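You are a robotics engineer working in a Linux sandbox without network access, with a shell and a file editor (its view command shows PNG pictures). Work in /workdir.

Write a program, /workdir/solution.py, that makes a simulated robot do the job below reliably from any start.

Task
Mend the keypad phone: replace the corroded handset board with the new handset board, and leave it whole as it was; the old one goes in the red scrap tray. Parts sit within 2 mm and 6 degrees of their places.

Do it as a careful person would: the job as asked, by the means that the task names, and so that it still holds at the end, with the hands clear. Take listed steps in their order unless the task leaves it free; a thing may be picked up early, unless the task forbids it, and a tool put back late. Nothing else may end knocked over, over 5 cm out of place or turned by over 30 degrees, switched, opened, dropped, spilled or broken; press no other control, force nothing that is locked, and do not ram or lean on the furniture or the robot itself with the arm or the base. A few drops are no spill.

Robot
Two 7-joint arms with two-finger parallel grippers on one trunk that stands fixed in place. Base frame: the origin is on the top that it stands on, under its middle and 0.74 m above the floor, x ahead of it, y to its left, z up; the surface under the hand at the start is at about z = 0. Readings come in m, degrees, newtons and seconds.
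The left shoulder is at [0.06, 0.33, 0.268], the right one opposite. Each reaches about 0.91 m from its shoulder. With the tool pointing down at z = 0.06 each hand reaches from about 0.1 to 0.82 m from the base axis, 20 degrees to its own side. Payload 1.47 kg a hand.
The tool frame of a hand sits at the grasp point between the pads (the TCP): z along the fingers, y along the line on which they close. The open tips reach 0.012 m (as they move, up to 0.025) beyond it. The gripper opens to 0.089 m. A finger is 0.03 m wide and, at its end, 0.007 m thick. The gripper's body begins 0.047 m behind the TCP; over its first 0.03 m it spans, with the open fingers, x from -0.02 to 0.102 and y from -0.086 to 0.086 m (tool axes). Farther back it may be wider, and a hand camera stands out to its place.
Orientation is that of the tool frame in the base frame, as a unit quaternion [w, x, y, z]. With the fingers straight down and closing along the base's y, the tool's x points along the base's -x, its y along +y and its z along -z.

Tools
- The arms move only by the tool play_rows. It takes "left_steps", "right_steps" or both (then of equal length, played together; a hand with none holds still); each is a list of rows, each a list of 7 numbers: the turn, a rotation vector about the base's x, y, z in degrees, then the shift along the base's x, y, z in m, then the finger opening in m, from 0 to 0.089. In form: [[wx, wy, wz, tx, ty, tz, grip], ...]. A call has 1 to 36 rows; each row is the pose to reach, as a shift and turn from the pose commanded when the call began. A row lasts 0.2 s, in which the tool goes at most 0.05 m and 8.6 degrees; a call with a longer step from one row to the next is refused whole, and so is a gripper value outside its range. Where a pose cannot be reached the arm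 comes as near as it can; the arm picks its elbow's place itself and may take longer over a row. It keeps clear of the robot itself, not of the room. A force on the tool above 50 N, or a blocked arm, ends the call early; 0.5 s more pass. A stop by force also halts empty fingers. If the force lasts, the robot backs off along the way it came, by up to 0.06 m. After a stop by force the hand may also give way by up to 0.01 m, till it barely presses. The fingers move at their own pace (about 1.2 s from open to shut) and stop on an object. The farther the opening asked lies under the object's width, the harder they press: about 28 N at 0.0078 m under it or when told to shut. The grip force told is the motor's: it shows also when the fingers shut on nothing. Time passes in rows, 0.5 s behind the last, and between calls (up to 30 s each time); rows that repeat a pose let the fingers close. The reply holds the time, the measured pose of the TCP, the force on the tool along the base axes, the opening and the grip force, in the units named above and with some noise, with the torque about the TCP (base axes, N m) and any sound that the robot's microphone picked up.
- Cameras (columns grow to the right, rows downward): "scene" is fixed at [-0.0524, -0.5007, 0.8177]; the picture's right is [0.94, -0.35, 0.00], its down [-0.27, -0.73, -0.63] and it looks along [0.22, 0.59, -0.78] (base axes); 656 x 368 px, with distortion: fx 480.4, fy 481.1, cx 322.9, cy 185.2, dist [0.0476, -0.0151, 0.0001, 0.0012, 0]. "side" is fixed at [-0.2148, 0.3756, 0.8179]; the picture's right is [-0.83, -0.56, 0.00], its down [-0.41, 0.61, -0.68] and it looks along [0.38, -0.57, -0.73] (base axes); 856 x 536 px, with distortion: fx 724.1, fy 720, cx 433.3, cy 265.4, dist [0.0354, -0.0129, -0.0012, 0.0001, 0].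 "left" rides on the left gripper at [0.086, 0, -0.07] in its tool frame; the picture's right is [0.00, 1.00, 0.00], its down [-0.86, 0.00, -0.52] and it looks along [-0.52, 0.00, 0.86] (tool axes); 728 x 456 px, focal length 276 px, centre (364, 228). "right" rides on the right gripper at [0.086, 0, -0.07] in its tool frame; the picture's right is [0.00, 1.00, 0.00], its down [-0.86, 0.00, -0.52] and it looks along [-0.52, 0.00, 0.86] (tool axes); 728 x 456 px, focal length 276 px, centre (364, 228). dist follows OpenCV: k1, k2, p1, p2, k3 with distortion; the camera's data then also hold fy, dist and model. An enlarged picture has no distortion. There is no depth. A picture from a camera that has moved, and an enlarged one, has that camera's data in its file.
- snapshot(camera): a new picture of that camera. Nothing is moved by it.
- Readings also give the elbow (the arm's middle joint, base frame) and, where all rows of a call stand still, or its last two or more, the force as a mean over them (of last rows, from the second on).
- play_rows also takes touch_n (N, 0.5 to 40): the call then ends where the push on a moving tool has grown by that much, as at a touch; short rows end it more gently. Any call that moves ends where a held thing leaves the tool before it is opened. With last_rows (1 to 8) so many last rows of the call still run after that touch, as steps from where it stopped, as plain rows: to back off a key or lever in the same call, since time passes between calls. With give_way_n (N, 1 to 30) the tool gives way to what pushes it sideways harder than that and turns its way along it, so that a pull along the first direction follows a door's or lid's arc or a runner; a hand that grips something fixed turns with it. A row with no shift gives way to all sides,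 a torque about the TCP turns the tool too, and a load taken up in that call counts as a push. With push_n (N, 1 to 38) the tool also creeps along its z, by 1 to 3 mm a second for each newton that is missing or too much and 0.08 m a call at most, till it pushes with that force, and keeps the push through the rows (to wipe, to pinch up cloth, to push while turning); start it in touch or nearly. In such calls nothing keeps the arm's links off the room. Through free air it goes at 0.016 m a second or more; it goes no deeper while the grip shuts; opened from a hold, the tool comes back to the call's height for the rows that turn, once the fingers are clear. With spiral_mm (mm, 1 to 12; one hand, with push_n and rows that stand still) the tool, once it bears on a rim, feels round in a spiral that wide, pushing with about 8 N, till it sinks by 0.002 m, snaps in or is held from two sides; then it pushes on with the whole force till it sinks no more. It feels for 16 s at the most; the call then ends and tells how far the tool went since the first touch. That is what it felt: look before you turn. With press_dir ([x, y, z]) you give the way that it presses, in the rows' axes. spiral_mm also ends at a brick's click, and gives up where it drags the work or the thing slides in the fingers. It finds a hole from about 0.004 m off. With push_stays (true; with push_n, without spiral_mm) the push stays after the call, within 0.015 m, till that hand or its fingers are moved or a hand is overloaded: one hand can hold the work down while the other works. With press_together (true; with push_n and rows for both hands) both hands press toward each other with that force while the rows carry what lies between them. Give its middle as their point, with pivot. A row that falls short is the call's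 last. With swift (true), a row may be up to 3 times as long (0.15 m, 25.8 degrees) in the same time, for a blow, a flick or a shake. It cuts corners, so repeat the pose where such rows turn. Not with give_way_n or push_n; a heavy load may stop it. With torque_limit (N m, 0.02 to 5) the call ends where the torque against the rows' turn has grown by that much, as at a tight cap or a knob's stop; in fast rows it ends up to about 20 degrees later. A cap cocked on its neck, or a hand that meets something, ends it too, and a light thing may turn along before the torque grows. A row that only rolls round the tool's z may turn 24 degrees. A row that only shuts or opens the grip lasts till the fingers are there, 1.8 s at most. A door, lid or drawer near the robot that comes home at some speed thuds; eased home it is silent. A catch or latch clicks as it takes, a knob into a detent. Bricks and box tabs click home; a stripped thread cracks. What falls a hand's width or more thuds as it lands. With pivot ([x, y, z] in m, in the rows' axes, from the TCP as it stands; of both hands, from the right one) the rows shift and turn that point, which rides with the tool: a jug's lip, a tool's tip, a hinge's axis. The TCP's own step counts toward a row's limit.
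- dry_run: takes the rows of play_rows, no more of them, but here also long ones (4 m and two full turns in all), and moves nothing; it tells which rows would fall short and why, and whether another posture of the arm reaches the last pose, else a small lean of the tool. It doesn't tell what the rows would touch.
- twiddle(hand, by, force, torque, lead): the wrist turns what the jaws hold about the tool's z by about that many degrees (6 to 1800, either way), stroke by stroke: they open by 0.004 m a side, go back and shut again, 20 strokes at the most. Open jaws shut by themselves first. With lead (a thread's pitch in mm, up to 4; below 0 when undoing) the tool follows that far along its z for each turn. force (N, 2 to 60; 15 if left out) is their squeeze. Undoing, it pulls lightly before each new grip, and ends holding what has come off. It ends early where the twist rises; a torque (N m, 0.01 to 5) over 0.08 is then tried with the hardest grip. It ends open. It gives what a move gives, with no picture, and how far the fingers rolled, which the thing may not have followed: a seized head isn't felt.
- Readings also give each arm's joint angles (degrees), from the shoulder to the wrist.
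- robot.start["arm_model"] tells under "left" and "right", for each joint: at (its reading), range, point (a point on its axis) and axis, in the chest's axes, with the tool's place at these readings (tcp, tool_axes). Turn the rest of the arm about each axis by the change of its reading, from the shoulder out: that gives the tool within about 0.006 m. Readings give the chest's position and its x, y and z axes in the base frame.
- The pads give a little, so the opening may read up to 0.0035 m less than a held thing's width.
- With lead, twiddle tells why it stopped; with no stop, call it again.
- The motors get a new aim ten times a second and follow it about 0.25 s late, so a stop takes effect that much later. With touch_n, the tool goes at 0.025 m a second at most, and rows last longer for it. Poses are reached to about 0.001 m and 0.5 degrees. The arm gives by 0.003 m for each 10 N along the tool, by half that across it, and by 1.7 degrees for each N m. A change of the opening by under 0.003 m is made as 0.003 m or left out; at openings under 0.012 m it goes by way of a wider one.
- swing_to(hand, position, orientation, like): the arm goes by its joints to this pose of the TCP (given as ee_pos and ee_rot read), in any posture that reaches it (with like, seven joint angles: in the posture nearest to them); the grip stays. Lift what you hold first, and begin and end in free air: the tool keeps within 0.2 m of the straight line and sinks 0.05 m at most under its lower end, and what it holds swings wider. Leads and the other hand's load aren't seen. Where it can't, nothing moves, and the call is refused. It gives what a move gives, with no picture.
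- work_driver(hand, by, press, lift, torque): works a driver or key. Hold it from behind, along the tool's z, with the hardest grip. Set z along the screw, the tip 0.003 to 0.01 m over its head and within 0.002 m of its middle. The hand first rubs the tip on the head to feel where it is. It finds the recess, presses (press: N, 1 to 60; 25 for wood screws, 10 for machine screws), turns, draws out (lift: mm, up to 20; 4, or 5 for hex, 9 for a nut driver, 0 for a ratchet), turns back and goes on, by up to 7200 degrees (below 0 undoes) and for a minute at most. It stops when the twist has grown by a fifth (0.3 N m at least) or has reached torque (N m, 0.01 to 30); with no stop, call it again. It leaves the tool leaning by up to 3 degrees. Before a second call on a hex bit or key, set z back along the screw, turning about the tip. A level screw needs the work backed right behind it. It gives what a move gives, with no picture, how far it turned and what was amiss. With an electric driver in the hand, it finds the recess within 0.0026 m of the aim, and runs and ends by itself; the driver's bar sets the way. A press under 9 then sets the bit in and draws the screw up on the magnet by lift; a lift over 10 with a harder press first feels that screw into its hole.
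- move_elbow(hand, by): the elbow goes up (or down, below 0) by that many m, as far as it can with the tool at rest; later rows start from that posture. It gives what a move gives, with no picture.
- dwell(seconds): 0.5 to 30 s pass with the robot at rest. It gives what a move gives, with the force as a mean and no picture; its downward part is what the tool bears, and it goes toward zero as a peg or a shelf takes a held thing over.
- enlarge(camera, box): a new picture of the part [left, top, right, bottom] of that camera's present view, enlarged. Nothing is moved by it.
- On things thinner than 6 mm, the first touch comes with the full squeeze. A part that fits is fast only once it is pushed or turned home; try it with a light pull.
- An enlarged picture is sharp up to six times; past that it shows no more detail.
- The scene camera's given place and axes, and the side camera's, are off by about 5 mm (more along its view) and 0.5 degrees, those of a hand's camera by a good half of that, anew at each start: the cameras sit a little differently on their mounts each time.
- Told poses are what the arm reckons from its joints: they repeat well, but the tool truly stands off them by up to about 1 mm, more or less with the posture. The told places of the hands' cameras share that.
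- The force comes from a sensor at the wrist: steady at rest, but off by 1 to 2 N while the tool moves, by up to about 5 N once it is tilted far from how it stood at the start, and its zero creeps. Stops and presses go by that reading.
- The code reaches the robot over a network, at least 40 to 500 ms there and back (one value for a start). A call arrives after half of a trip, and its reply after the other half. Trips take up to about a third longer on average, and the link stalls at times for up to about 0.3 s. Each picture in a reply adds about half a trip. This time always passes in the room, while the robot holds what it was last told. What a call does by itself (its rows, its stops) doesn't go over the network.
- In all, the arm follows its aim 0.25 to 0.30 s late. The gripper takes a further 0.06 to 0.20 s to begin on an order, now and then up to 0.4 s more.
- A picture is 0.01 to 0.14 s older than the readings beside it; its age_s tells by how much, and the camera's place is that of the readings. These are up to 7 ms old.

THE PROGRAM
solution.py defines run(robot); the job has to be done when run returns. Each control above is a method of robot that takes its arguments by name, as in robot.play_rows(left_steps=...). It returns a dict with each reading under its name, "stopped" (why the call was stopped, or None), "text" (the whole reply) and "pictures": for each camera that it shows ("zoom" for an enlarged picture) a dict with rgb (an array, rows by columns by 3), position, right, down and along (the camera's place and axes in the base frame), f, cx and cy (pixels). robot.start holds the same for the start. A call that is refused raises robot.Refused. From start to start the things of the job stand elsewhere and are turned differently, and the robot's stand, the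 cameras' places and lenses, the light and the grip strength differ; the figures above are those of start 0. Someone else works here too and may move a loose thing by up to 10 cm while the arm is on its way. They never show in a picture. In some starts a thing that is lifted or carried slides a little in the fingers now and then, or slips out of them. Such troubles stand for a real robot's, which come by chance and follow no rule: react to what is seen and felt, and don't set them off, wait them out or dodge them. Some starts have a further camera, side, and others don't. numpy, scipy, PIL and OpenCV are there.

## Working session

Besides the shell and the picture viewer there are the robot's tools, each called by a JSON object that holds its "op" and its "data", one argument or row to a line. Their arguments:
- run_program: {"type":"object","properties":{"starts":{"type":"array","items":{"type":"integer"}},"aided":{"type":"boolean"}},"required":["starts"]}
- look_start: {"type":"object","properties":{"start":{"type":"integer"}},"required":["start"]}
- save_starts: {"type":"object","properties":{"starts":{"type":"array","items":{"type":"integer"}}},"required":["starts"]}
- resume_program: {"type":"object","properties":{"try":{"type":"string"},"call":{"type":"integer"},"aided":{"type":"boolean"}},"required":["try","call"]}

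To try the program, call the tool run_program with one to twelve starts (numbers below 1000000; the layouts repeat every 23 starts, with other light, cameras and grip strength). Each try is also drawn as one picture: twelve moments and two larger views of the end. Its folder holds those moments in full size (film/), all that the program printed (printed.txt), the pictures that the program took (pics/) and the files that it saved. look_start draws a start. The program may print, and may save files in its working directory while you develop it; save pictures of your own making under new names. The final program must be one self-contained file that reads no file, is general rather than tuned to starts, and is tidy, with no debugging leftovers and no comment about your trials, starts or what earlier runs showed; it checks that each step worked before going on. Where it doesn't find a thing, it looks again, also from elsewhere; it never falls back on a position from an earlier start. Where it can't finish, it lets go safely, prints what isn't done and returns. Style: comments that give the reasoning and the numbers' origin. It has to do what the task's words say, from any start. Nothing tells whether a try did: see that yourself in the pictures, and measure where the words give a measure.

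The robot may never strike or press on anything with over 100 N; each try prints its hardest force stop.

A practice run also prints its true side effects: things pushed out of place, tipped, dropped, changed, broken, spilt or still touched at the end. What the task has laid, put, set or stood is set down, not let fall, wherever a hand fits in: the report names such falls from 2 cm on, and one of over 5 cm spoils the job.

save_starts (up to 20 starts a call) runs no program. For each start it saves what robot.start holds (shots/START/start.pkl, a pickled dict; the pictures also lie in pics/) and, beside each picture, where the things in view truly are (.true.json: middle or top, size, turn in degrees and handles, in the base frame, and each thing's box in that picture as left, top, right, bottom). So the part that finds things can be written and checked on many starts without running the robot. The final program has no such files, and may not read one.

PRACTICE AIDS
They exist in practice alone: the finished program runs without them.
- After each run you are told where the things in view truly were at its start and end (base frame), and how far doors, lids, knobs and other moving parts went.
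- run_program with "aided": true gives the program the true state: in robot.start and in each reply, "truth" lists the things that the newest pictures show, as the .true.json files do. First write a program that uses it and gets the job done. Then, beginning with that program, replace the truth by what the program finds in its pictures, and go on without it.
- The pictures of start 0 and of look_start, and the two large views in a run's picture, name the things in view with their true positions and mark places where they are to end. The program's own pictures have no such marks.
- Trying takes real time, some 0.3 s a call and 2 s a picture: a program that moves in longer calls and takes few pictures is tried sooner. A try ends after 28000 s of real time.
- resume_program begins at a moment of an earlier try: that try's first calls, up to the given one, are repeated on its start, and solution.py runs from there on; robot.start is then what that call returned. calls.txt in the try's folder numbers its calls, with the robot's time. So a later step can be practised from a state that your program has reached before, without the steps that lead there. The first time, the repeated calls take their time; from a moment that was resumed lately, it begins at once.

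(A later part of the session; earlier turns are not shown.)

```bash
cd /workdir; cat dev/p1_geometry.py dev/p2_vision.py
```

```text
"""Mend the keypad phone: put the new handset board in place of the corroded one.

The phone is a stack in a vice: shell, board, then receiver capsule, display and keypad in
fences on the board, and the front cover, which pulls off and clicks on (see the leaflet).
The right hand lays the upper parts out on the cream rest, the left hand changes the boards,
and the right hand builds the stack up again. Each hand works across the middle, since it
cannot point down close to its own shoulder.

The fences leave less than a millimetre of play, so every part is measured with the hand's
camera before it is gripped, while it is held, and after it is laid; heights are felt.

Lengths are in mm and angles in degrees; poses are 4 x 4 matrices. A thing's frame lies in
the middle of its underside, with x toward the phone's earpiece and z up.
"""
from contextlib import suppress
from dataclasses import dataclass, replace
from functools import partial
from itertools import cycle, product
from operator import itemgetter

import cv2
import numpy as np
from numpy.linalg import inv, norm
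from scipy.spatial.transform import Rotation


class Mishap(Exception):
    """A step did not work, but a new look and a new grip may mend it."""


class Stuck(Exception):
    """The job cannot go on."""


# ---------------------------------------------------------------------------------- poses

def pose(x=0.0, y=0.0, z=0.0, yaw=0.0, pitch=0.0, roll=0.0):
    """A frame at a place, turned about z, then about its own y, then about its own x."""
    matrix = np.eye(4)
    matrix[:3, :3] = Rotation.from_euler("ZYX", [yaw, pitch, roll], degrees=True).as_matrix()
    matrix[:3, 3] = x, y, z
    return matrix


def carry(frame, points):
    """Points given in a frame, in the axes that the frame itself is given in."""
    return np.asarray(points, float) @ frame[:3, :3].T + frame[:3, 3]


def shift_between(start, end):
    return end[:3, 3] - start[:3, 3]


def turn_between(start, end):
    """The rotation vector, about the base's axes, that leads from one pose to another."""
    return Rotation.from_matrix(end[:3, :3] @ start[:3, :3].T).as_rotvec(degrees=True)


def moved(frame, shift=(0, 0, 0), turn=(0, 0, 0)):
    """A pose shifted along the base's axes and turned about them on its own origin."""
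    result = frame.copy()
    result[:3, :3] = Rotation.from_rotvec(turn, degrees=True).as_matrix() @ frame[:3, :3]
    result[:3, 3] += shift
    return result


def raised(frame, height):
    return moved(frame, (0, 0, height))


def heading(frame):
    return np.degrees(np.arctan2(frame[1, 0], frame[0, 0]))


def tilt(frame):
    return np.degrees(np.arccos(np.clip(frame[2, 2], -1, 1)))


def level(frame):
    return pose(*frame[:3, 3], yaw=heading(frame))


def facing(frame, yaw):
    """Of the two poses of a thing that is alike at both ends, the one nearer to a heading."""
    return frame if np.cos(np.radians(heading(frame) - yaw)) >= 0 else frame @ pose(yaw=180)


# --------------------------------------------------------------------------------- seeing
# A thing is known by its edges. Each probe is a short piece of an edge whose inner side has
# more of some tint than its outer side; that holds in any light and under any colour cast.

LIGHT = np.array([1, 1, 1]) / 3
DARK = -LIGHT
RED = np.array([1, -1, 0])
SCARLET = np.array([1, -1.3, 0])  # cream has none of this
GREEN = np.array([-0.5, 1, -0.5])
AMBER = np.array([1, 0, -1])
OLIVE = np.array([-0.3, 2, -1.3])

PROBE = np.dtype([("at", float, 3), ("along", float, 3), ("out", float, 3),
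                  ("tint", float, 3), ("size", float), ("wall", float)])


def edge(start, end, out, tint, size, wall=0.0):
    """Probes about every 4 mm along an edge of a feature that is `size` across.

    `wall` is the height of a side of the same tint below the edge (below 0 in a window).
    """
    start, end = np.array(start, float), np.array(end, float)
    count = int(np.clip(norm(end - start) / 4, 1, 10))
    step = (end - start) / count
    return np.array([(start + (i + 0.5) * step, 0.35 * step, out, tint, size, wall)
                     for i in range(count)], PROBE)


def patch(x, y, z, length, width, tint, wall=0.0):
    """Probes round a level rectangle, but for its corners, which may be rounded."""
    middle, size = np.array([x, y, z]), min(length, width)
    sides = []
    for axis, depth, span in (((1, 0, 0), length, width), ((0, 1, 0), width, length)):
        half = np.cross((0, 0, 1), axis) * (span / 2 - size / 10)
        for out in (np.array(axis), -np.array(axis)):
            centre = middle + out * depth / 2
            sides.append(edge(centre - half, centre + half, out, tint, size, wall))
    return np.concatenate(sides)


def mostly(tint, colours, glossy=True):
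    """Whether most colours have some of a tint.

    Glare turns a glossy face grey, so there each point counts by the strength of its colour.
    """
    strength = np.ptp(colours, axis=-1) / (colours.max(-1) + 1)
    return np.average(colours @ tint > 0, weights=strength ** 2 + 1e-9 if glossy else None) >= 0.5


def plain(colours):
    """Whether colours are all alike: a bare face varies by under a tenth, keys by a quarter."""
    return colours.std(axis=(0, 1)).max() < 0.15 * colours.mean()


class View:
    """An enlarged picture (these have no distortion) and the pose of its camera."""

    def __init__(self, picture, mount_error):
        self.rgb = cv2.GaussianBlur(picture["rgb"].astype(np.float32), (0, 0), 0.8)
        self.focal = picture["f"]
        self.centre = np.array([picture["cx"], picture["cy"]]) - 0.5  # to pixel indices
        self.told = pose(*np.multiply(picture["position"], 1000))
        axes = np.transpose([picture["right"], picture["down"], picture["along"]])
        self.told[:3, :3] = Rotation.from_matrix(axes).as_matrix()
        self.camera = self.told @ mount_error

    def colours(self, points):
        """The colours seen at points in space; NaN outside the picture."""
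        local = carry(inv(self.camera), points)
        pixels = self.centre + self.focal * local[..., :2] / np.maximum(local[..., 2:], 1)
        rows = pixels.reshape(-1, points.shape[-2], 2).astype(np.float32)
        return cv2.remap(self.rgb, rows, None, cv2.INTER_LINEAR,
                         borderValue=(np.nan,) * 3).reshape(points.shape)

    def pixel(self, frame):
        """The size of a pixel at that place."""
        return norm(shift_between(self.camera, frame)) / self.focal

    def inside(self, probes, frame):
        """The colours within an outline, on rings that keep a tenth of its size off its edge."""
        rings = np.sqrt(np.linspace((0.05, 0.05, 1), (0.8, 0.8, 1), 10))
        return np.nan_to_num(self.colours(carry(frame, probes["at"] * rings[:, None])))

    def plan(self, frame, ticks, height=0):
        """The picture laid flat on a frame's plane; rows count along x and columns along y."""
        grid = np.stack(np.broadcast_arrays(ticks[:, None], ticks, height), -1)
        return cv2.GaussianBlur(self.colours(carry(frame, grid)), (0, 0), 0.6)

    def black_spots(self, frame, span, shortest):
        """Poses of black spots of the capsule's size within `span` of a frame, nearest first."""
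        cell = 0.5
        light = self.plan(frame, np.arange(-span, span, cell)).max(-1)
        black = np.uint8(light < 0.6 * np.nanmedian(light))  # it has a third of the mat's light
        black = cv2.morphologyEx(black, cv2.MORPH_OPEN, np.ones((4, 4)))  # less thin shadows
        spots = []
        for outline in cv2.findContours(black, cv2.RETR_LIST, cv2.CHAIN_APPROX_NONE)[0]:
            (y, x), (a, b), angle = cv2.minAreaRect(np.float32(outline * cell - span))
            # It measures 14 by 6 by 4; blur, shadow and a slanting view add up to 4.
            if 3 < min(a, b) < 9 and shortest < max(a, b) < 18 and np.hypot(x, y) < span:
                spots.append(pose(x, y, 0, yaw=90 * (a < b) - angle))
        return [frame @ spot for spot in sorted(spots, key=lambda spot: norm(spot[:2, 3]))]

    def candidates(self, probes, frame, span, swing, grain, count):
        """The likeliest poses within `span` and `swing` of a frame, in that frame's plane.

        The picture is laid flat on the plane and the probes are slid and turned over it,
        in steps that move none of them by more than `grain`.
        """
        probes = probes[probes["size"] >= 2 * grain]
        cell = grain / 1.5
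        radius = norm(probes["at"][:, :2], axis=1).max()
        reach, margin = int(span / cell) + 1, int((radius + grain) / cell) + 2
        ticks = np.arange(-reach - margin, reach + margin + 1) * cell
        plan = self.plan(frame, ticks, probes["at"][:, 2].max())
        tints, which = np.unique(probes["tint"], axis=0, return_inverse=True)
        layers = [plan @ tint.astype(np.float32) for tint in tints]
        side = 2 * reach + 1
        found = []
        for yaw in np.linspace(-swing, swing, 2 * int(np.radians(swing) * radius / grain) + 3):
            inner, outer = (carry(pose(yaw=yaw), probes["at"] + way * grain * probes["out"])
                            for way in (-1, 1))
            corners = np.rint(np.hstack([inner[:, :2], outer[:, :2]]) / cell).astype(int) + margin
            score = np.zeros((side, side), np.float32)
            for k, (a, b, c, d) in zip(which.ravel(), corners):
                step = layers[k][a:a + side, b:b + side] - layers[k][c:c + side, d:d + side]
                step = np.fmax(step, 0) ** 2
                score += step / (step + 20 ** 2)  # so that no one glaring edge outvotes the rest
            score = cv2.GaussianBlur(score, (0, 0), 1)
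            rows, columns = np.nonzero(score == cv2.dilate(score, np.ones((9, 9), np.uint8)))
            for n in np.argsort(-score[rows, columns])[:count]:
                found.append((score[rows[n], columns[n]],
                              (rows[n] - reach) * cell, (columns[n] - reach) * cell, yaw))
        picked = []
        for _, x, y, yaw in sorted(found, reverse=True):
            if len(picked) < count and all(
                    np.hypot(x - u, y - v) > 4 * grain or np.cos(np.radians(yaw - w)) < 0.8
                    for u, v, w in picked):
                picked.append((x, y, yaw))
        return [frame @ pose(x, y, 0, yaw) for x, y, yaw in picked]

    def edge_offsets(self, probes, frame, reach):
        """How far out from each probe, within `reach`, its edge shows, and whether it does."""
        # Where a wall faces the camera, the outline runs along its foot.
        eye = carry(inv(frame), self.camera[:3, 3])
        in_sight = np.sum((eye - probes["at"]) * probes["out"], 1) * probes["wall"] > 0
        at = carry(frame, probes["at"] - np.outer(in_sight * np.abs(probes["wall"]), (0, 0, 1)))
        along, out = probes["along"] @ frame[:3, :3].T, probes["out"] @ frame[:3, :3].T
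        gap = max(reach / 4, 1.5 * self.pixel(frame))
        offsets = np.linspace(-reach, reach, 33)
        lines = at[:, None] + np.linspace(-1, 1, 7)[:, None] * along[:, None]
        inner, outer = (
            self.colours(lines[:, :, None] + (offsets + way * gap)[:, None] * out[:, None, None])
            for way in (-1, 1))
        steps = np.nan_to_num(np.einsum("psc,pc->ps", (inner - outer).mean(1), probes["tint"]))
        peak, where = steps.max(1), steps.argmax(1)
        weight = np.fmax(steps - 0.7 * peak[:, None], 0)
        weight *= np.abs(offsets - offsets[where, None]) < 2 * gap
        shows = (peak > 8) & (where > 0) & (where < 32)  # 8 levels is well over the grain
        return at, along, out, weight @ offsets / (weight.sum(1) + 1e-9), shows

    def fit(self, probes, guess, grain, lean=3.0, swing=10.0):
        """The pose that lays the probes on their edges, and the share of them that agree.

        Each edge and the camera span a plane in which its probe has to lie. The search for
        edges narrows round by round, stray ones lose their weight, and what the picture
        leaves open stays near the guess (by 20 mm, `lean` and `swing`).
        """
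        frame, finest = guess, max(0.4, grain / 5, 2 * self.pixel(guess))
        for reach in (*np.geomspace(1.5 * grain, finest, 5), finest):
            used = probes[probes["size"] >= min(4 / 3 * reach, probes["size"].max())]
            at, along, out, offset, shows = self.edge_offsets(used, frame, reach)
            normal = np.cross(at + offset[:, None] * out - self.camera[:3, 3], along)
            normal /= norm(normal, axis=1, keepdims=True)
            effect = np.hstack([normal, np.radians(np.cross(at - frame[:3, 3], normal))])
            error = offset * np.sum(normal * out, 1)
            prior = np.diag((reach / 4 / np.array([20, 20, 20, lean, lean, swing])) ** 2)
            back = np.r_[shift_between(frame, guess), turn_between(frame, guess)]
            change = np.zeros(6)
            for scale in np.array([1, 0.5, 0.25, 0.25, 0.25]) * reach:
                weighted = effect.T * shows / (1 + ((effect @ change - error) / scale) ** 2)
                change = np.linalg.solve(weighted @ effect + prior,
                                         weighted @ error + prior @ back)
            frame = moved(frame, change[:3], change[3:])
        return frame, np.mean(shows & (np.abs(effect @ change - error) < reach / 2))
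```

```bash
cd /workdir; cat dev/p3_things.py
```

```text
# --------------------------------------------------------------------------------- things
# Sizes are those of the parts themselves, measured on close pictures and with the jaws.

DOWN = pose(roll=180)  # the tool pointing down, its camera on the side of +x
PAD = 15               # half the width of a finger


def tip_reach(opening):
    """How far the fingertips stand beyond the TCP: they swing on links 55 mm long."""
    return np.sqrt(55 ** 2 - (opening / 2 - 9) ** 2) - 30.05


@dataclass(eq=False)
class Thing:
    """Something that stands on the mat."""
    name: str
    features: list            # the probes of each of its edges or patches
    grain: float              # step of the search for it, under half its telling features' size
    alike_ends: bool = False  # whether a half turn leaves it the same
    face: object = None       # a test of the colours on it, where others have a like outline
    stray: float = np.inf     # how far from its last place it is looked for
    lean = 0.3                # by which a fit may doubt that it lies as guessed

    def __post_init__(self):
        self.probes = np.concatenate(self.features)

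    def has_its_face(self, view, frame):
        """Whether what shows within its outline at a pose may be this thing."""
        return self.face is None or self.face(view.inside(self.probes, frame))

    def attitudes(self, guess):
        """The ways it may lie there. The tray's floor is 6 mm high and the rest's top 7 mm."""
        yield pose(*guess[:2, 3], 6.5, yaw=heading(guess))


@dataclass
class Grip:
    """A way to take a part. Its heights are those of the open fingers' lowest corner."""
    width: float         # of the part there
    play: float          # how much wider the jaws open to take it or let it go
    depth: float         # height over the part's underside to go down to
    limit: float         # greatest height that holds; the fingertips are rounded
    corner: float = PAD  # place of the lowest corner, from the part's middle
    pitch: float = 0     # lean of the fingers, which lifts their other corner
    turn: float = 0      # of the fingers about the part's z
    aside: float = 0     # of the middle between the fingers, along the line on which they close

    def tool(self, height):
        """The tool's pose in the part's frame."""
        corner = pose(yaw=self.turn) @ pose(self.corner, self.aside, height, pitch=self.pitch)
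        reach = tip_reach(self.width + self.play)
        return corner @ DOWN @ pose(-np.copysign(PAD, self.pitch), 0, -reach)


@dataclass(eq=False)
class Part(Thing):
    """A part of the phone, which a hand takes and lays."""
    grip: Grip = None        # the proper one, which fits into the phone
    spares: tuple = ()       # further grips of its own
    length: float = 0
    height: float = 0
    hover: float = 6         # height over its seat at which it clears its neighbours
    slack: tuple = (2, 1.2)  # how far aside of its seat and above it a touch means that it is in
    soft: bool = False       # whether the jaws squeeze it narrower
    lean = 3.0

    def attitudes(self, guess):
        """A part that has slid or fallen may lean any way; a fit makes up the rest."""
        yield guess
        for lean, way in product((4, 9, 18, 30, 42), np.radians(range(0, 360, 45))):
            yield guess @ pose(pitch=lean * np.cos(way), roll=lean * np.sin(way))

    def makeshifts(self):
        """Grips for a part that has fallen among other things, the squarest first.

        Most use just one corner of each finger, which finds room nearly anywhere.
        """
        yield from self.spares
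        for turn in (0, 90, 30, -30, 60, -60):
            cos, sin = np.abs(pose(yaw=turn)[:2, 0])
            along = self.length * cos + self.grip.width * sin
            across = self.length * sin + self.grip.width * cos
            for share, pitch in product((0, 0.35, -0.35), (12, -12, 30, -30)):
                if across < 80:  # the jaws open to 89
                    yield replace(self.grip, width=across, play=4.5, corner=share * along,
                                  pitch=pitch, turn=turn, limit=max(self.grip.limit, 0.8))


# The cover's sides are flush with the shell's, so the pads keep just above the joint. The
# keys stand 8 mm over that joint. Where it has fallen with no room beside it, it is taken by a
# rail, with one finger in the keypad's window.
COVER = Part("front cover", [
    patch(0, 0, 7, 114, 48, RED, wall=7),
    patch(23.5, 0, 7, 34.8, 32, -RED, wall=-1),
    patch(-27, 0, 7, 42, 34, -RED, wall=-1),
], grain=2, grip=Grip(48, 6, 2, 2.5), length=114, height=7, hover=11, slack=(2, 2.6),
    spares=[grip for way in (1, -1) for grip in (
        Grip(7, 8, 2, 4, corner=-12, aside=20.5 * way),
        Grip(9, 8, 2, 4, corner=12, pitch=12, turn=90 * way, aside=52.5 * way))])

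# The keypad's base lies between fences, so it is taken by its keys, with the fingertips
# standing on the base's rim (37 mm wide, 3 mm high).
KEYPAD = Part("keypad", [
    patch(16.6, 11.3, 7, 6.4, 10, GREEN, wall=2),
    patch(16.6, -11.3, 7, 6.4, 10, RED, wall=2),
    *(patch(x, y, 7, 4.4, 2.9, DARK) for x in (8.2, -0.15, -8.6) for y in (0.1, -11.3)),
    patch(-17, 0.1, 7, 4.4, 2.9, DARK),
], grain=1.2, grip=Grip(32.8, 3.2, 2.4, 5), length=40.5, height=7, soft=True)

# The gap between the display's fences (1.5 mm high) is hardly wider than a finger: leaning
# by 7 degrees puts one corner down in the gap and the other over the fence.
DISPLAY = Part("display", [
    patch(2.85, 0, 4, 34.5, 32.55, DARK),
    patch(-18.8, 0, 4, 5.1, 21.6, AMBER),
], grain=1.5, grip=Grip(36, 3.5, -0.2, 1.6, corner=10, pitch=7), length=43, height=4)

# Face down, either of these two shows a plain pale plate. It is taken by its ends, with the
# fingertips 6 mm under its top. Much else looks like it, so it is sought only as far as a
# part tumbles or is moved.
BACKS = {part: Part(f"overturned {part.name}", [patch(0, 0, part.height, width, length, LIGHT)],
                    grain=1.5, alike_ends=True, face=plain, stray=130, length=width, soft=True,
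                    grip=Grip(length, 7, part.height - 6, part.height - 2), height=part.height)
         for part, length, width in ((KEYPAD, 45.8, 37), (DISPLAY, 43, 36))}

# In the phone, the fingertips stand on the capsule's fence. So a touch does not tell whether
# it is in, and it has to come down within its play of 0.6 mm.
CAPSULE = Part("receiver capsule", [
    patch(0, 0, 4, 6, 14, AMBER),
    *(patch(x, y, 4, 0.9, 0.9, DARK) for x in (-1.2, 1.2) for y in (-5, -3, -1, 1, 3, 5)),
], grain=0.45, alike_ends=True, grip=Grip(14, 6, 0.3, 2.6), length=6, height=4, slack=(0.6, 4),
    spares=[Grip(14, 6, 0.3, 2.6, corner=5 * way, pitch=12 * way) for way in (1, -1)])

# Overturned, it is taken with the corner on which the fingers then roll it. The leaning grips
# clear what lies beside it, but roll it less.
ROLLING = [Grip(14, 8, -3, 2.6, corner=-5.5, pitch=pitch, turn=turn)
           for pitch in (-1, -25) for turn in (0, 180)]

# A board is 1 mm thick and can be reached only through a notch in each side of the shell,
# 3.8 mm deep and just a finger wide: leaning by 12 degrees lets one corner in. On a bare top
# its edges give no hold, but its fences do.
BOARD = dict(grip=Grip(42, 3.5, -2.3, -0.6, corner=11, pitch=12), length=108, height=2.5,
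             slack=(2, 2.6))
OLD_BOARD = Part("corroded board", [
    patch(0, 0, 1, 108, 42, OLIVE, wall=1),
], grain=2, alike_ends=True, face=partial(mostly, RED), **BOARD)
NEW_BOARD = Part("new board", [
    patch(0, 0, 1, 108, 42, GREEN, wall=1),
    patch(10.8, -1.05, 1, 8.64, 18.9, LIGHT),
    patch(25.92, 3.15, 1, 12.96, 14.7, -GREEN),
    *(patch(x, y, 1, 4.65, 4.65, LIGHT) for x in (-44, -36, -28, -20, -10) for y in (-12, 0, 12)),
], grain=2, face=partial(mostly, -RED), **BOARD)

# The frames of the tray and of the rest lie on the surface that takes things.
TRAY = Thing("red scrap tray", [patch(0, 0, 21, 149, 84.4, RED, wall=20)], 4, alike_ends=True,
             face=partial(mostly, SCARLET, glossy=False))
TRAY_END = Thing("tray's end", [TRAY.probes[TRAY.probes["at"][:, 0] > 15]], 4)  # past the fingers
REST = Thing("cream rest", [patch(0, 0, 0, 200, 160, AMBER, wall=5)], 4, alike_ends=True)

# Places on the rest, a finger's room apart and clear of its pedestals and of the left arm's foot.
PARKING = {COVER: pose(32, 53), KEYPAD: pose(-23, -6), DISPLAY: pose(64, -4), CAPSULE: pose(21, 0)}
PEDESTAL = pose(16, -39, 7, yaw=90)  # the middle one, where the hand has room to lie nearly flat


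# A plate topples from 100 degrees on. The hand can turn it by 95: from a lean of 35, with the
# camera just over the parked cover, to one of 60, with the wrist just over the phone. The slope
# from the rest's edge up to the pedestal gives the remainder.
SLOPE = 16
RAMP = pose(16, -64, 7, yaw=90)
ON_EDGE = pose(34, 14, 17, yaw=90, pitch=-SLOPE - 95)

# Where the parts lie under the cover, and where the cover lies over a board.
INSIDE = {CAPSULE: pose(49.05, 0, 1), DISPLAY: pose(20.9, 0, 1), KEYPAD: pose(-26.75, 0, 1)}
OVER_BOARD = pose(0.65)


def finger_edges(opening):
    """The outline of the fingers as the hand's camera sees it, in the tool's frame."""
    half, tip = opening / 2, tip_reach(opening)
    return np.concatenate([edge(start, end, out, DARK, 7) for s in (1, -1) for start, end, out in (
        ((16, s * (half + 7), tip - 4), (16, s * (half + 7), tip - 17), (0, s, 0)),
        ((15, s * (half + 3), tip - 1), (15, s * (half + 6), tip - 1), (0.71, 0, 0.71)),
        ((10, s * half, tip - 1), (-10, s * half, tip - 1), (0, -s, 0)),
        ((-15, s * half, tip - 7), (-15, s * half, tip - 23), (0, -s, 0)))])


def bounds(probes, frame, margin):
    """The corners of a box round probes, with a margin on all sides."""
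    low, high = probes["at"].min(0) - margin, probes["at"].max(0) + margin
    return carry(frame, [(x, y, z) for x in (low[0], high[0]) for y in (low[1], high[1])
                         for z in (low[2] + margin, high[2] - margin)])


def misfit(part, place, goal):
    """How far any point of a part lies aside of its goal, and how far above it."""
    if part.alike_ends:
        place = facing(place, heading(goal))
    off = carry(place, part.probes["at"]) - carry(goal, part.probes["at"])
    return norm(off[:, :2], axis=1).max(), off[:, 2].max()


def lies_at(part, place, goal, aside, above):
    """Whether all of a part lies within so much aside of its goal and above it."""
    return bool(np.all(np.less(misfit(part, place, goal), (aside, above))))
```

```bash
cd /workdir; cat dev/p4_hand.py
```

```text
# ---------------------------------------------------------------------------------- a hand

# The camera in the tool's frame and the gripper's widest points, from the robot's data.
MOUNT = pose(86.2, 0, -70.3, pitch=-31.13) @ pose(yaw=90)
BODY = [(102, 0, -47), (0, 86, -47), (0, -86, -47)]

ACROSS = [66, -20, 0, 145, 0, 55, 66]  # joint angles of either arm reaching across, elbow up
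MIDDLE = pose(245, 0, 0)               # of the mat that both hands reach, where a search begins

TRAVEL = 66     # TCP height at which fingers and load clear the keys, the highest thing at 34
SURVEY = 190    # TCP height from which one picture covers most of the mat
OVERHEAD = 350  # TCP height that clears the leaflet (265 mm), also where a swing sags
NARROW = 16     # opening at which the fingers' links stand upright, so a push does not spread them
FITS = 0.65     # share of a thing's probes that have to agree; look-alikes stay below it


def clear(tool):
    """A pose of the tool, raised if need be to the height for travelling."""
    return raised(tool, max(0, TRAVEL - tool[2, 3]))


class Hand:
    """One arm with its gripper and camera."""

    def __init__(self, robot, side, places):
        self.robot, self.side = robot, side
        self.places = places  # where each thing was last seen or let go; both hands share it
        self.outward = 1 if side == "left" else -1
        self.inward = -70 * self.outward  # the tool's heading in the middle of the wrist's range
        self.read(robot.start)
        self.opening = self.spread = 89  # as asked now, and as it was before the last grip
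        self.lens = robot.start["pictures"][side]
        self.mount, self.mount_error, self.calibrated = MOUNT, np.eye(4), False
        self.held = self.hold = None  # the part in the jaws and its pose in the tool's frame

    # ---- moving

    def read(self, reply):
        """Keep this hand's readings from a reply."""
        w, x, y, z = reply[f"{self.side}_ee_rot"]
        self.tool = pose(*np.multiply(reply[f"{self.side}_ee_pos"], 1000))
        self.tool[:3, :3] = Rotation.from_quat([x, y, z, w]).as_matrix()
        self.width = 1000 * reply[f"{self.side}_grip_width"]
        self.squeeze = reply[f"{self.side}_finger_force"]
        self.joints = reply[f"{self.side}_joint angles"]
        self.told = reply["text"]

    def play(self, poses, touch=None):
        """Pass through poses, a row each. Tells whether a touch ended it.

        Rows count from the last reading, so an error in one call never adds to the next.
        """
        rows = [[*turn_between(self.tool, p), *shift_between(self.tool, p) / 1000,
                 self.opening / 1000] for p in poses]
        options = {"touch_n": touch} if touch else {}
        reply = self.robot.play_rows(**{f"{self.side}_steps": np.array(rows).tolist()}, **options)
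        self.read(reply)
        if self.held and not self.holds():
            raise Mishap(f"the {self.held.name} slipped out of the fingers")
        if reply["stopped"] and not touch:
            raise Mishap(f"the {self.side} hand was stopped: {reply['stopped']}")
        return bool(reply["stopped"])

    def move(self, *targets, stride=30.0, touch=None):
        """Go through poses in straight lines, resting a row at each so as to cut no corner.

        A row goes `stride` and 7 degrees at most (8.6 are allowed), and a call has 36 rows.
        """
        poses = [self.tool]
        for target in targets:
            start = poses[-1]
            shift, turn = shift_between(start, target), turn_between(start, target)
            count = int(max(norm(shift) / stride, norm(turn) / 7)) + 1
            poses += [moved(start, shift * k, turn * k) for k in np.arange(1, count + 1) / count]
            poses.append(target)
        for first in range(1, len(poses), 36):
            if self.play(poses[first:first + 36], touch):
                return True
            if not touch and norm(shift_between(self.tool, poses[first:first + 36][-1])) > 8:
                raise Mishap(f"the {self.side} hand cannot reach there")
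        return False

    def creep(self, *targets):
        """Move slowly among the things on the mat; 5 N is clear of the sensor's error."""
        if self.move(*targets, stride=4, touch=5):
            raise Mishap(f"something is in the {self.side} hand's way")

    def travel(self, target):
        """Go to a pose over the top of all things on the mat, and warily down among them."""
        # A steep lean flips the wrist, which locks the arm. A long swing gives it room to turn
        # back, but goes too high to carry a part.
        if abs(self.joints[4]) > 70 and not self.held:
            with suppress(self.robot.Refused):
                self.park()
            self.enter()
        if norm(shift_between(self.tool, target)[:2]) > 3 or target[2, 3] > TRAVEL - 1:
            way = [clear(self.tool), clear(target)]
            # The wrist turns by 170 degrees to either side of its inward heading, not round.
            inward = pose(*way[0][:3, 3], yaw=self.inward) @ DOWN
            if np.ptp([heading(inv(inward) @ tool) for tool in way]) > 170:
                way.insert(1, inward)
            self.move(*way, stride=25 if self.held else 35)
        if target[2, 3] < TRAVEL - 1:
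            self.creep(target)

    def settle(self, target):
        """Come to within 0.35 mm and 0.3 degrees of a pose.

        The arm ignores steps under a millimetre and ends each longer one about half a
        millimetre off, so it hops aside and comes back until its reading is right. It makes
        up for half of the error only, since the other half is chance.
        """
        for n in range(10):
            shift, turn = shift_between(self.tool, target), turn_between(self.tool, target)
            if np.abs(shift[:2]).max() < 0.35 and abs(turn[2]) < 0.3 and abs(shift[2]) < 1:
                return
            aside = moved(target, (6 * np.cos(2.4 * n), 6 * np.sin(2.4 * n), 1.5), (0, 0, 2))
            self.creep(aside, moved(self.tool, shift / 2, turn / 2))

    def lower(self, target):
        """Go down toward a pose till a touch; short rows keep the overshoot under a newton."""
        return self.move(target, stride=0.6, touch=1.5)

    def set_jaws(self, opening):
        """Open or shut the fingers, and wait till they are there."""
        self.opening = opening
        self.play([self.tool] * 3)

    def holds(self):
        return self.squeeze > 5 and self.width > 3  # jaws shut on nothing squeeze, too

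    def swing(self, target):
        """Rise, and go by the joints to a pose up there, in the posture for reaching across."""
        self.move(raised(self.tool, max(0, OVERHEAD - self.tool[2, 3])), stride=40)
        x, y, z, w = Rotation.from_matrix(target[:3, :3]).as_quat().tolist()
        self.read(self.robot.swing_to(hand=self.side, position=(target[:3, 3] / 1000).tolist(),
                                      orientation=[w, x, y, z], like=ACROSS))
        if norm(shift_between(self.tool, target)) > 8:
            raise Stuck(f"the {self.side} arm was stopped on its way")

    def park(self):
        """Go out to the arm's own side, where the other arm has the whole mat."""
        self.swing(pose(330, 520 * self.outward, OVERHEAD, yaw=90 * self.outward) @ DOWN)

    def enter(self):
        """Come in over the middle of the mat."""
        self.swing(pose(230, 0, OVERHEAD) @ DOWN)

    # ---- looking

    def view(self, points=None):
        """A picture enlarged round points in space, or else the camera's whole view."""
        size = np.array(self.lens["rgb"].shape[1::-1])
        middle, share = size / 2, 1
        if points is not None:
            local = carry(inv(self.tool @ self.mount @ self.mount_error), points)
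            pixels = self.lens["f"] * local[:, :2] / np.maximum(local[:, 2:], 1)
            share = np.clip((np.ptp(pixels, axis=0) / size).max(), 1 / 6, 1)  # sharp to six times
            middle = (pixels.min(0) + pixels.max(0)) / 2 + (self.lens["cx"], self.lens["cy"])
        corner = np.clip(middle - share * size / 2, 0, (1 - share) * size)
        box = np.rint([*corner, *corner + share * size]).astype(int).tolist()
        view = View(self.robot.enlarge(camera=self.side, box=box)["pictures"]["zoom"],
                    self.mount_error)
        self.tool = view.told @ inv(self.mount)
        return view

    def vantages(self, near):
        """Poses for a wide look round a place, clear of the arms' feet and the leaflet."""
        for x, y in ((-10, 0), (-80, -110), (-80, 110), (50, -110), (50, 110)):
            yield pose(np.clip(near[0, 3] + x, 150, 280), np.clip(near[1, 3] + y, -210, 210),
                       SURVEY) @ DOWN

    def overlook(self, vantage):
        """Go to a pose for looking, with the fingers together so that they hide little."""
        self.opening = NARROW
        self.travel(vantage)

    def calibrate(self):
        """Find how the camera really sits on its mount, from where it sees the fingers."""
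        self.opening = 50  # all of both fingers' outline shows
        for vantage in self.vantages(MIDDLE):
            self.travel(vantage)
            self.set_jaws(self.opening)
            probes, tool = finger_edges(self.width), self.tool
            view = self.view(bounds(probes, tool, 12))
            # The mount is off by about 3 mm and 0.3 degrees. A fit searches 5 mm round its
            # guess, so guesses 6 mm to all sides cover nearly four times that error.
            seen, quality = max((view.fit(probes, tool @ pose(*shift), 3.4, lean=0.3, swing=0.3)
                                 for shift in product((-6, 0, 6), repeat=3)), key=itemgetter(1))
            if quality > 0.85:
                self.mount = inv(tool) @ view.told
                self.mount_error = inv(view.told) @ tool @ inv(seen) @ view.told
                self.calibrated = True
                return
        raise Stuck(f"the {self.side} camera does not show its fingers clearly")

    def look(self, thing, guess, span=10, swing=15, expected=True):
        """The thing's pose, if it shows near a guess from where the hand is now.

        Fingers and glare may hide half of it, so less will do just where it is expected.
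        """
        probes = thing.probes.copy()
        if thing is self.held and thing.soft and self.width < thing.grip.width:
            probes["at"][:, 1] *= self.width / thing.grip.width  # else it would seem farther off
        view = self.view(bounds(probes, guess, span + 3))
        fits = []
        fit = partial(view.fit, probes, grain=thing.grain, lean=thing.lean)
        for frame in thing.attitudes(guess):
            fits += map(fit, [frame, *view.candidates(probes, frame, span, swing, thing.grain, 3)])
            seen, quality = max(fits, key=itemgetter(1))
            if quality > FITS + 0.1:
                break
            fits.append(fit(seen))
        expected = expected and misfit(thing, seen, guess)[0] < 2.5 and tilt(inv(guess) @ seen) < 5
        if expected and quality >= FITS:
            return seen  # that is no look-alike, whatever glare does to its colour
        if not thing.has_its_face(view, seen):
            return None
        return seen if quality >= (0.4 if expected else FITS) else None

    def inspect(self, thing, guess):
        """Go over a thing and measure it from there."""
        for _ in range(2):
            if isinstance(thing, Part):
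                self.opening = thing.grip.width + thing.grip.play
                self.travel(clear(level(guess) @ thing.grip.tool(thing.height + 8)))
            else:
                self.overlook(next(self.vantages(guess)))
            seen = self.look(thing, guess)
            if seen is None or norm(shift_between(guess, seen)) < 5:
                break
            guess = seen
        return seen

    def sightings(self, thing):
        """Likely poses of a thing: its last place, then what shows in wide views round it."""
        if thing in self.places:
            yield self.places[thing]
        last = self.places.get(thing, MIDDLE)
        grain = max(thing.grain, 1.4)  # a pixel of the wide view is about 1.2 mm
        swing = 90 if thing.alike_ends else 180
        for vantage in self.vantages(last):
            self.overlook(vantage)
            view = self.view()
            # Things lie on the mat or a rest (2 to 14 mm high) or on the phone (26 mm).
            starts = [start for height in (7, 22) for start in view.candidates(
                thing.probes, pose(*vantage[:2, 3], height), 220, swing, grain, 12)]
            fits = [view.fit(thing.probes, start, grain) for start in starts
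                    if norm(shift_between(last, start)) < thing.stray]
            fits.sort(key=lambda fit: (thing.has_its_face(view, fit[0]), fit[1]), reverse=True)
            for guess, quality in fits[:4]:
                if quality > 0.4:
                    self.overlook(next(self.vantages(guess)))
                    seen = self.look(thing, guess, span=25, swing=180, expected=False)
                    if seen is not None:
                        yield facing(seen, self.inward * 2 / 3) if thing.alike_ends else seen

    def find(self, thing):
        """A thing's pose as it is now. The hand ends over it."""
        for guess in self.sightings(thing):
            seen = self.inspect(thing, guess)
            if seen is not None:
                self.places[thing] = seen if isinstance(thing, Part) else level(seen)
                return self.places[thing]
        raise Stuck(f"the {thing.name} is nowhere to be seen")

    def black_spots(self, near, span, shortest=11):
        """What may be the overturned capsule, within `span` of a place."""
        frame = pose(*near[:2, 3], 10)
        corners = carry(frame, list(product((-span, span), (-span, span), [0])))
        return self.view(corners).black_spots(frame, span, shortest)

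    def overturned_at(self, guess):
        """Where the capsule shows a black side, if it does so near a guess.

        It is seen from straight above, so that its unknown height does not matter. Standing
        on end, it is short from there.
        """
        self.overlook(pose(*guess[:2, 3], 110, self.inward) @ DOWN @ pose(-MOUNT[0, 3]))
        return next(iter(self.black_spots(guess, 25, shortest=4.5)), None)

    def find_overturned(self, near):
        """Where the capsule lies overturned, or None if no vantage shows it."""
        for vantage in self.vantages(near):
            self.overlook(vantage)
            for guess in self.black_spots(near, 110):  # short of the vice's black knob
                spot = self.overturned_at(guess)
                if spot is not None:
                    return spot
        return None

    # ---- handling

    def measure_hold(self):
        """See where the held part sits in the fingers now, as it may slide. Tells if it shows."""
        guess = self.tool @ self.hold
        seen = self.look(self.held, guess, swing=35)
        if seen is None or norm(shift_between(guess, seen)) > PAD:  # that would be off the pads
            return False
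        self.hold = inv(self.tool) @ seen
        return True

    def clasp(self, part, place, grip):
        """Bring the fingers down on both sides of a part and shut them."""
        over, target = (place @ grip.tool(height) for height in (part.height + 3, grip.depth))
        self.opening = self.spread = grip.width + grip.play
        self.travel(over)
        self.settle(over)
        touched = self.lower(target)
        if touched and grip.depth + place[:3, 2] @ shift_between(target, self.tool) > grip.limit:
            raise Mishap(f"the fingers do not get down round the {part.name}")
        seen = self.look(part, place)
        if seen is None or misfit(part, seen, place)[0] > 2:
            raise Mishap(f"the {part.name} does not show between the fingers")
        self.squeeze_on(part, grip)

    def squeeze_on(self, part, grip):
        """Shut the jaws, and tell by their opening that they have the part."""
        widths = np.array([grip.width, part.grip.width, part.length])  # a part may turn square
        self.set_jaws(max(widths.min() - 8, 0))  # 8 mm under its width gives the full grip
        if not self.holds() or np.abs(self.width - widths).min() > 3:
            raise Mishap(f"the jaws shut to {self.width:.1f} mm, not on the {part.name}")

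    def pick(self, part, grips):
        """Take a part that has just been found by the first grip that holds, and lift it clear."""
        found = place = self.places[part]
        for grip in grips:
            if misfit(part, place, level(place))[1] < 1.5:  # so little that the jaws right it
                place = level(place)
            tool = place @ grip.tool(0)
            if carry(tool, BODY)[:, 2].min() < 30 or tilt(tool @ DOWN) > 45:
                continue  # the gripper could strike the phone, or the wrist flip
            try:
                self.clasp(part, place, grip)
                break
            except Mishap as mishap:
                print(f"Trying another grip: {mishap}.")
                self.release()
                place = self.inspect(part, place)
                if place is None or not lies_at(part, place, found, 3, 3):
                    raise Mishap(f"the {part.name} has moved") from mishap
        else:
            raise Stuck(f"no grip takes the {part.name}")
        self.held, self.hold = part, inv(self.tool) @ place
        if self.move(raised(self.tool, 6), stride=1, touch=20):
            raise Mishap(f"the {part.name} does not come free")
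        lifted = clear(self.tool)
        self.move(lifted, clear(level(lifted @ self.hold) @ inv(self.hold)), stride=10)
        self.measure_hold()

    def shunt(self, part, goal):
        """Lift a part that has just been found barely over its fence, and set it down close by."""
        place = level(self.places[part])
        self.clasp(part, place, part.grip)
        self.held, self.hold = part, inv(self.tool) @ place
        self.creep(raised(self.tool, 4), raised(goal, 4) @ inv(self.hold))
        self.lower(raised(self.tool, -7))
        self.release()

    def bring_over(self, goal):
        """Carry the held part to over a place, and see whether it has slid on the way."""
        self.travel(clear(goal @ inv(self.hold)))
        self.measure_hold()

    def touch_down(self, goal):
        """Lower the held part onto whatever surface lies at a place, by feel."""
        self.travel(raised(goal, 12) @ inv(self.hold))
        if not self.lower(raised(self.tool, -20)):
            raise Mishap(f"there is nothing under the {self.held.name} to put it on")

    def lay(self, goal):
        """Carry the held part to a place on the rest and leave it there."""
        self.bring_over(goal)
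        self.touch_down(goal)
        self.release()

    def seat(self, goal):
        """Bring the held part over its seat, line it up and lower it in."""
        part, over = self.held, raised(goal, self.held.hover)
        self.bring_over(goal)
        for _ in range(4):
            self.travel(over @ inv(self.hold))
            self.settle(over @ inv(self.hold))
            if not self.measure_hold() or misfit(part, self.tool @ self.hold, over)[0] > 0.7:
                continue
            self.lower(raised(goal, -2) @ inv(self.hold))
            if lies_at(part, self.tool @ self.hold, goal, *part.slack):
                return
            self.move(raised(self.tool, part.hover), stride=2)
            self.measure_hold()
        raise Mishap(f"the {part.name} does not go into its seat")

    def roll(self, spot, grip, stand):
        """Take the capsule at whatever height it lies, and tip it over on a stand."""
        high, low = (pose(*spot[:2, 3], z, heading(spot)) @ grip.tool(0) for z in (36, grip.depth))
        self.opening = self.spread = grip.width + grip.play
        self.travel(high)
        if not self.lower(low):
            raise Mishap(f"the fingers do not get down round the {CAPSULE.name}")
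        self.squeeze_on(CAPSULE, grip)
        self.held, self.hold = CAPSULE, inv(grip.tool(0)) @ pose(yaw=grip.turn)
        self.travel(clear(stand @ inv(self.hold)))
        # A block of 6 by 4 mm topples from 56 degrees on.
        self.touch_down(stand @ pose(pitch=-66 - grip.pitch))
        self.release()
        self.places[CAPSULE] = stand

    def topple(self, back, goal):
        """Take a plate off the ramp and set it on its edge, so that it falls face up."""
        place = level(self.find(back)) @ pose(pitch=-SLOPE)
        grip = replace(back.grip, corner=12, pitch=35 + SLOPE)
        self.opening = self.spread = grip.width + grip.play
        self.travel(place @ grip.tool(back.height + 3))
        self.lower(place @ grip.tool(grip.depth))
        self.squeeze_on(back, grip)
        self.held, self.hold = back, inv(self.tool) @ place
        try: self.touch_down(goal)
        finally:
            if "DBG" in globals(): DBG(self)
        self.release()

    def release(self):
        """Open just enough to free the part, and rise."""
        if self.held:
            self.places[self.held], self.held = self.tool @ self.hold, None
        self.set_jaws(self.spread)
        self.move(raised(self.tool, 8), clear(raised(self.tool, 8)), stride=4)

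    def let_go(self):
        """After a mishap: set down what is still held, open and rise."""
        if self.held and self.holds():
            with suppress(Mishap):
                self.lower(raised(self.tool, 20 - self.tool[2, 3]))
        self.release()

    def press(self, spot, force):
        """Push with the fingertips on a spot. Tells whether something was heard to snap."""
        self.opening = NARROW
        self.travel(raised(spot, 4) @ DOWN @ pose(z=-tip_reach(self.opening)))
        if not self.lower(raised(self.tool, -7)):
            raise Mishap("there is nothing there to press on")
        give = 0.7 * force  # arm and vice give by about 0.5 mm a newton
        self.move(raised(self.tool, -give), stride=give / 30, touch=force)
        snapped = "heard" in self.told
        self.play([raised(self.tool, share * (give + 5)) for share in (0.3, 0.6, 1, 1)])
        return snapped
```

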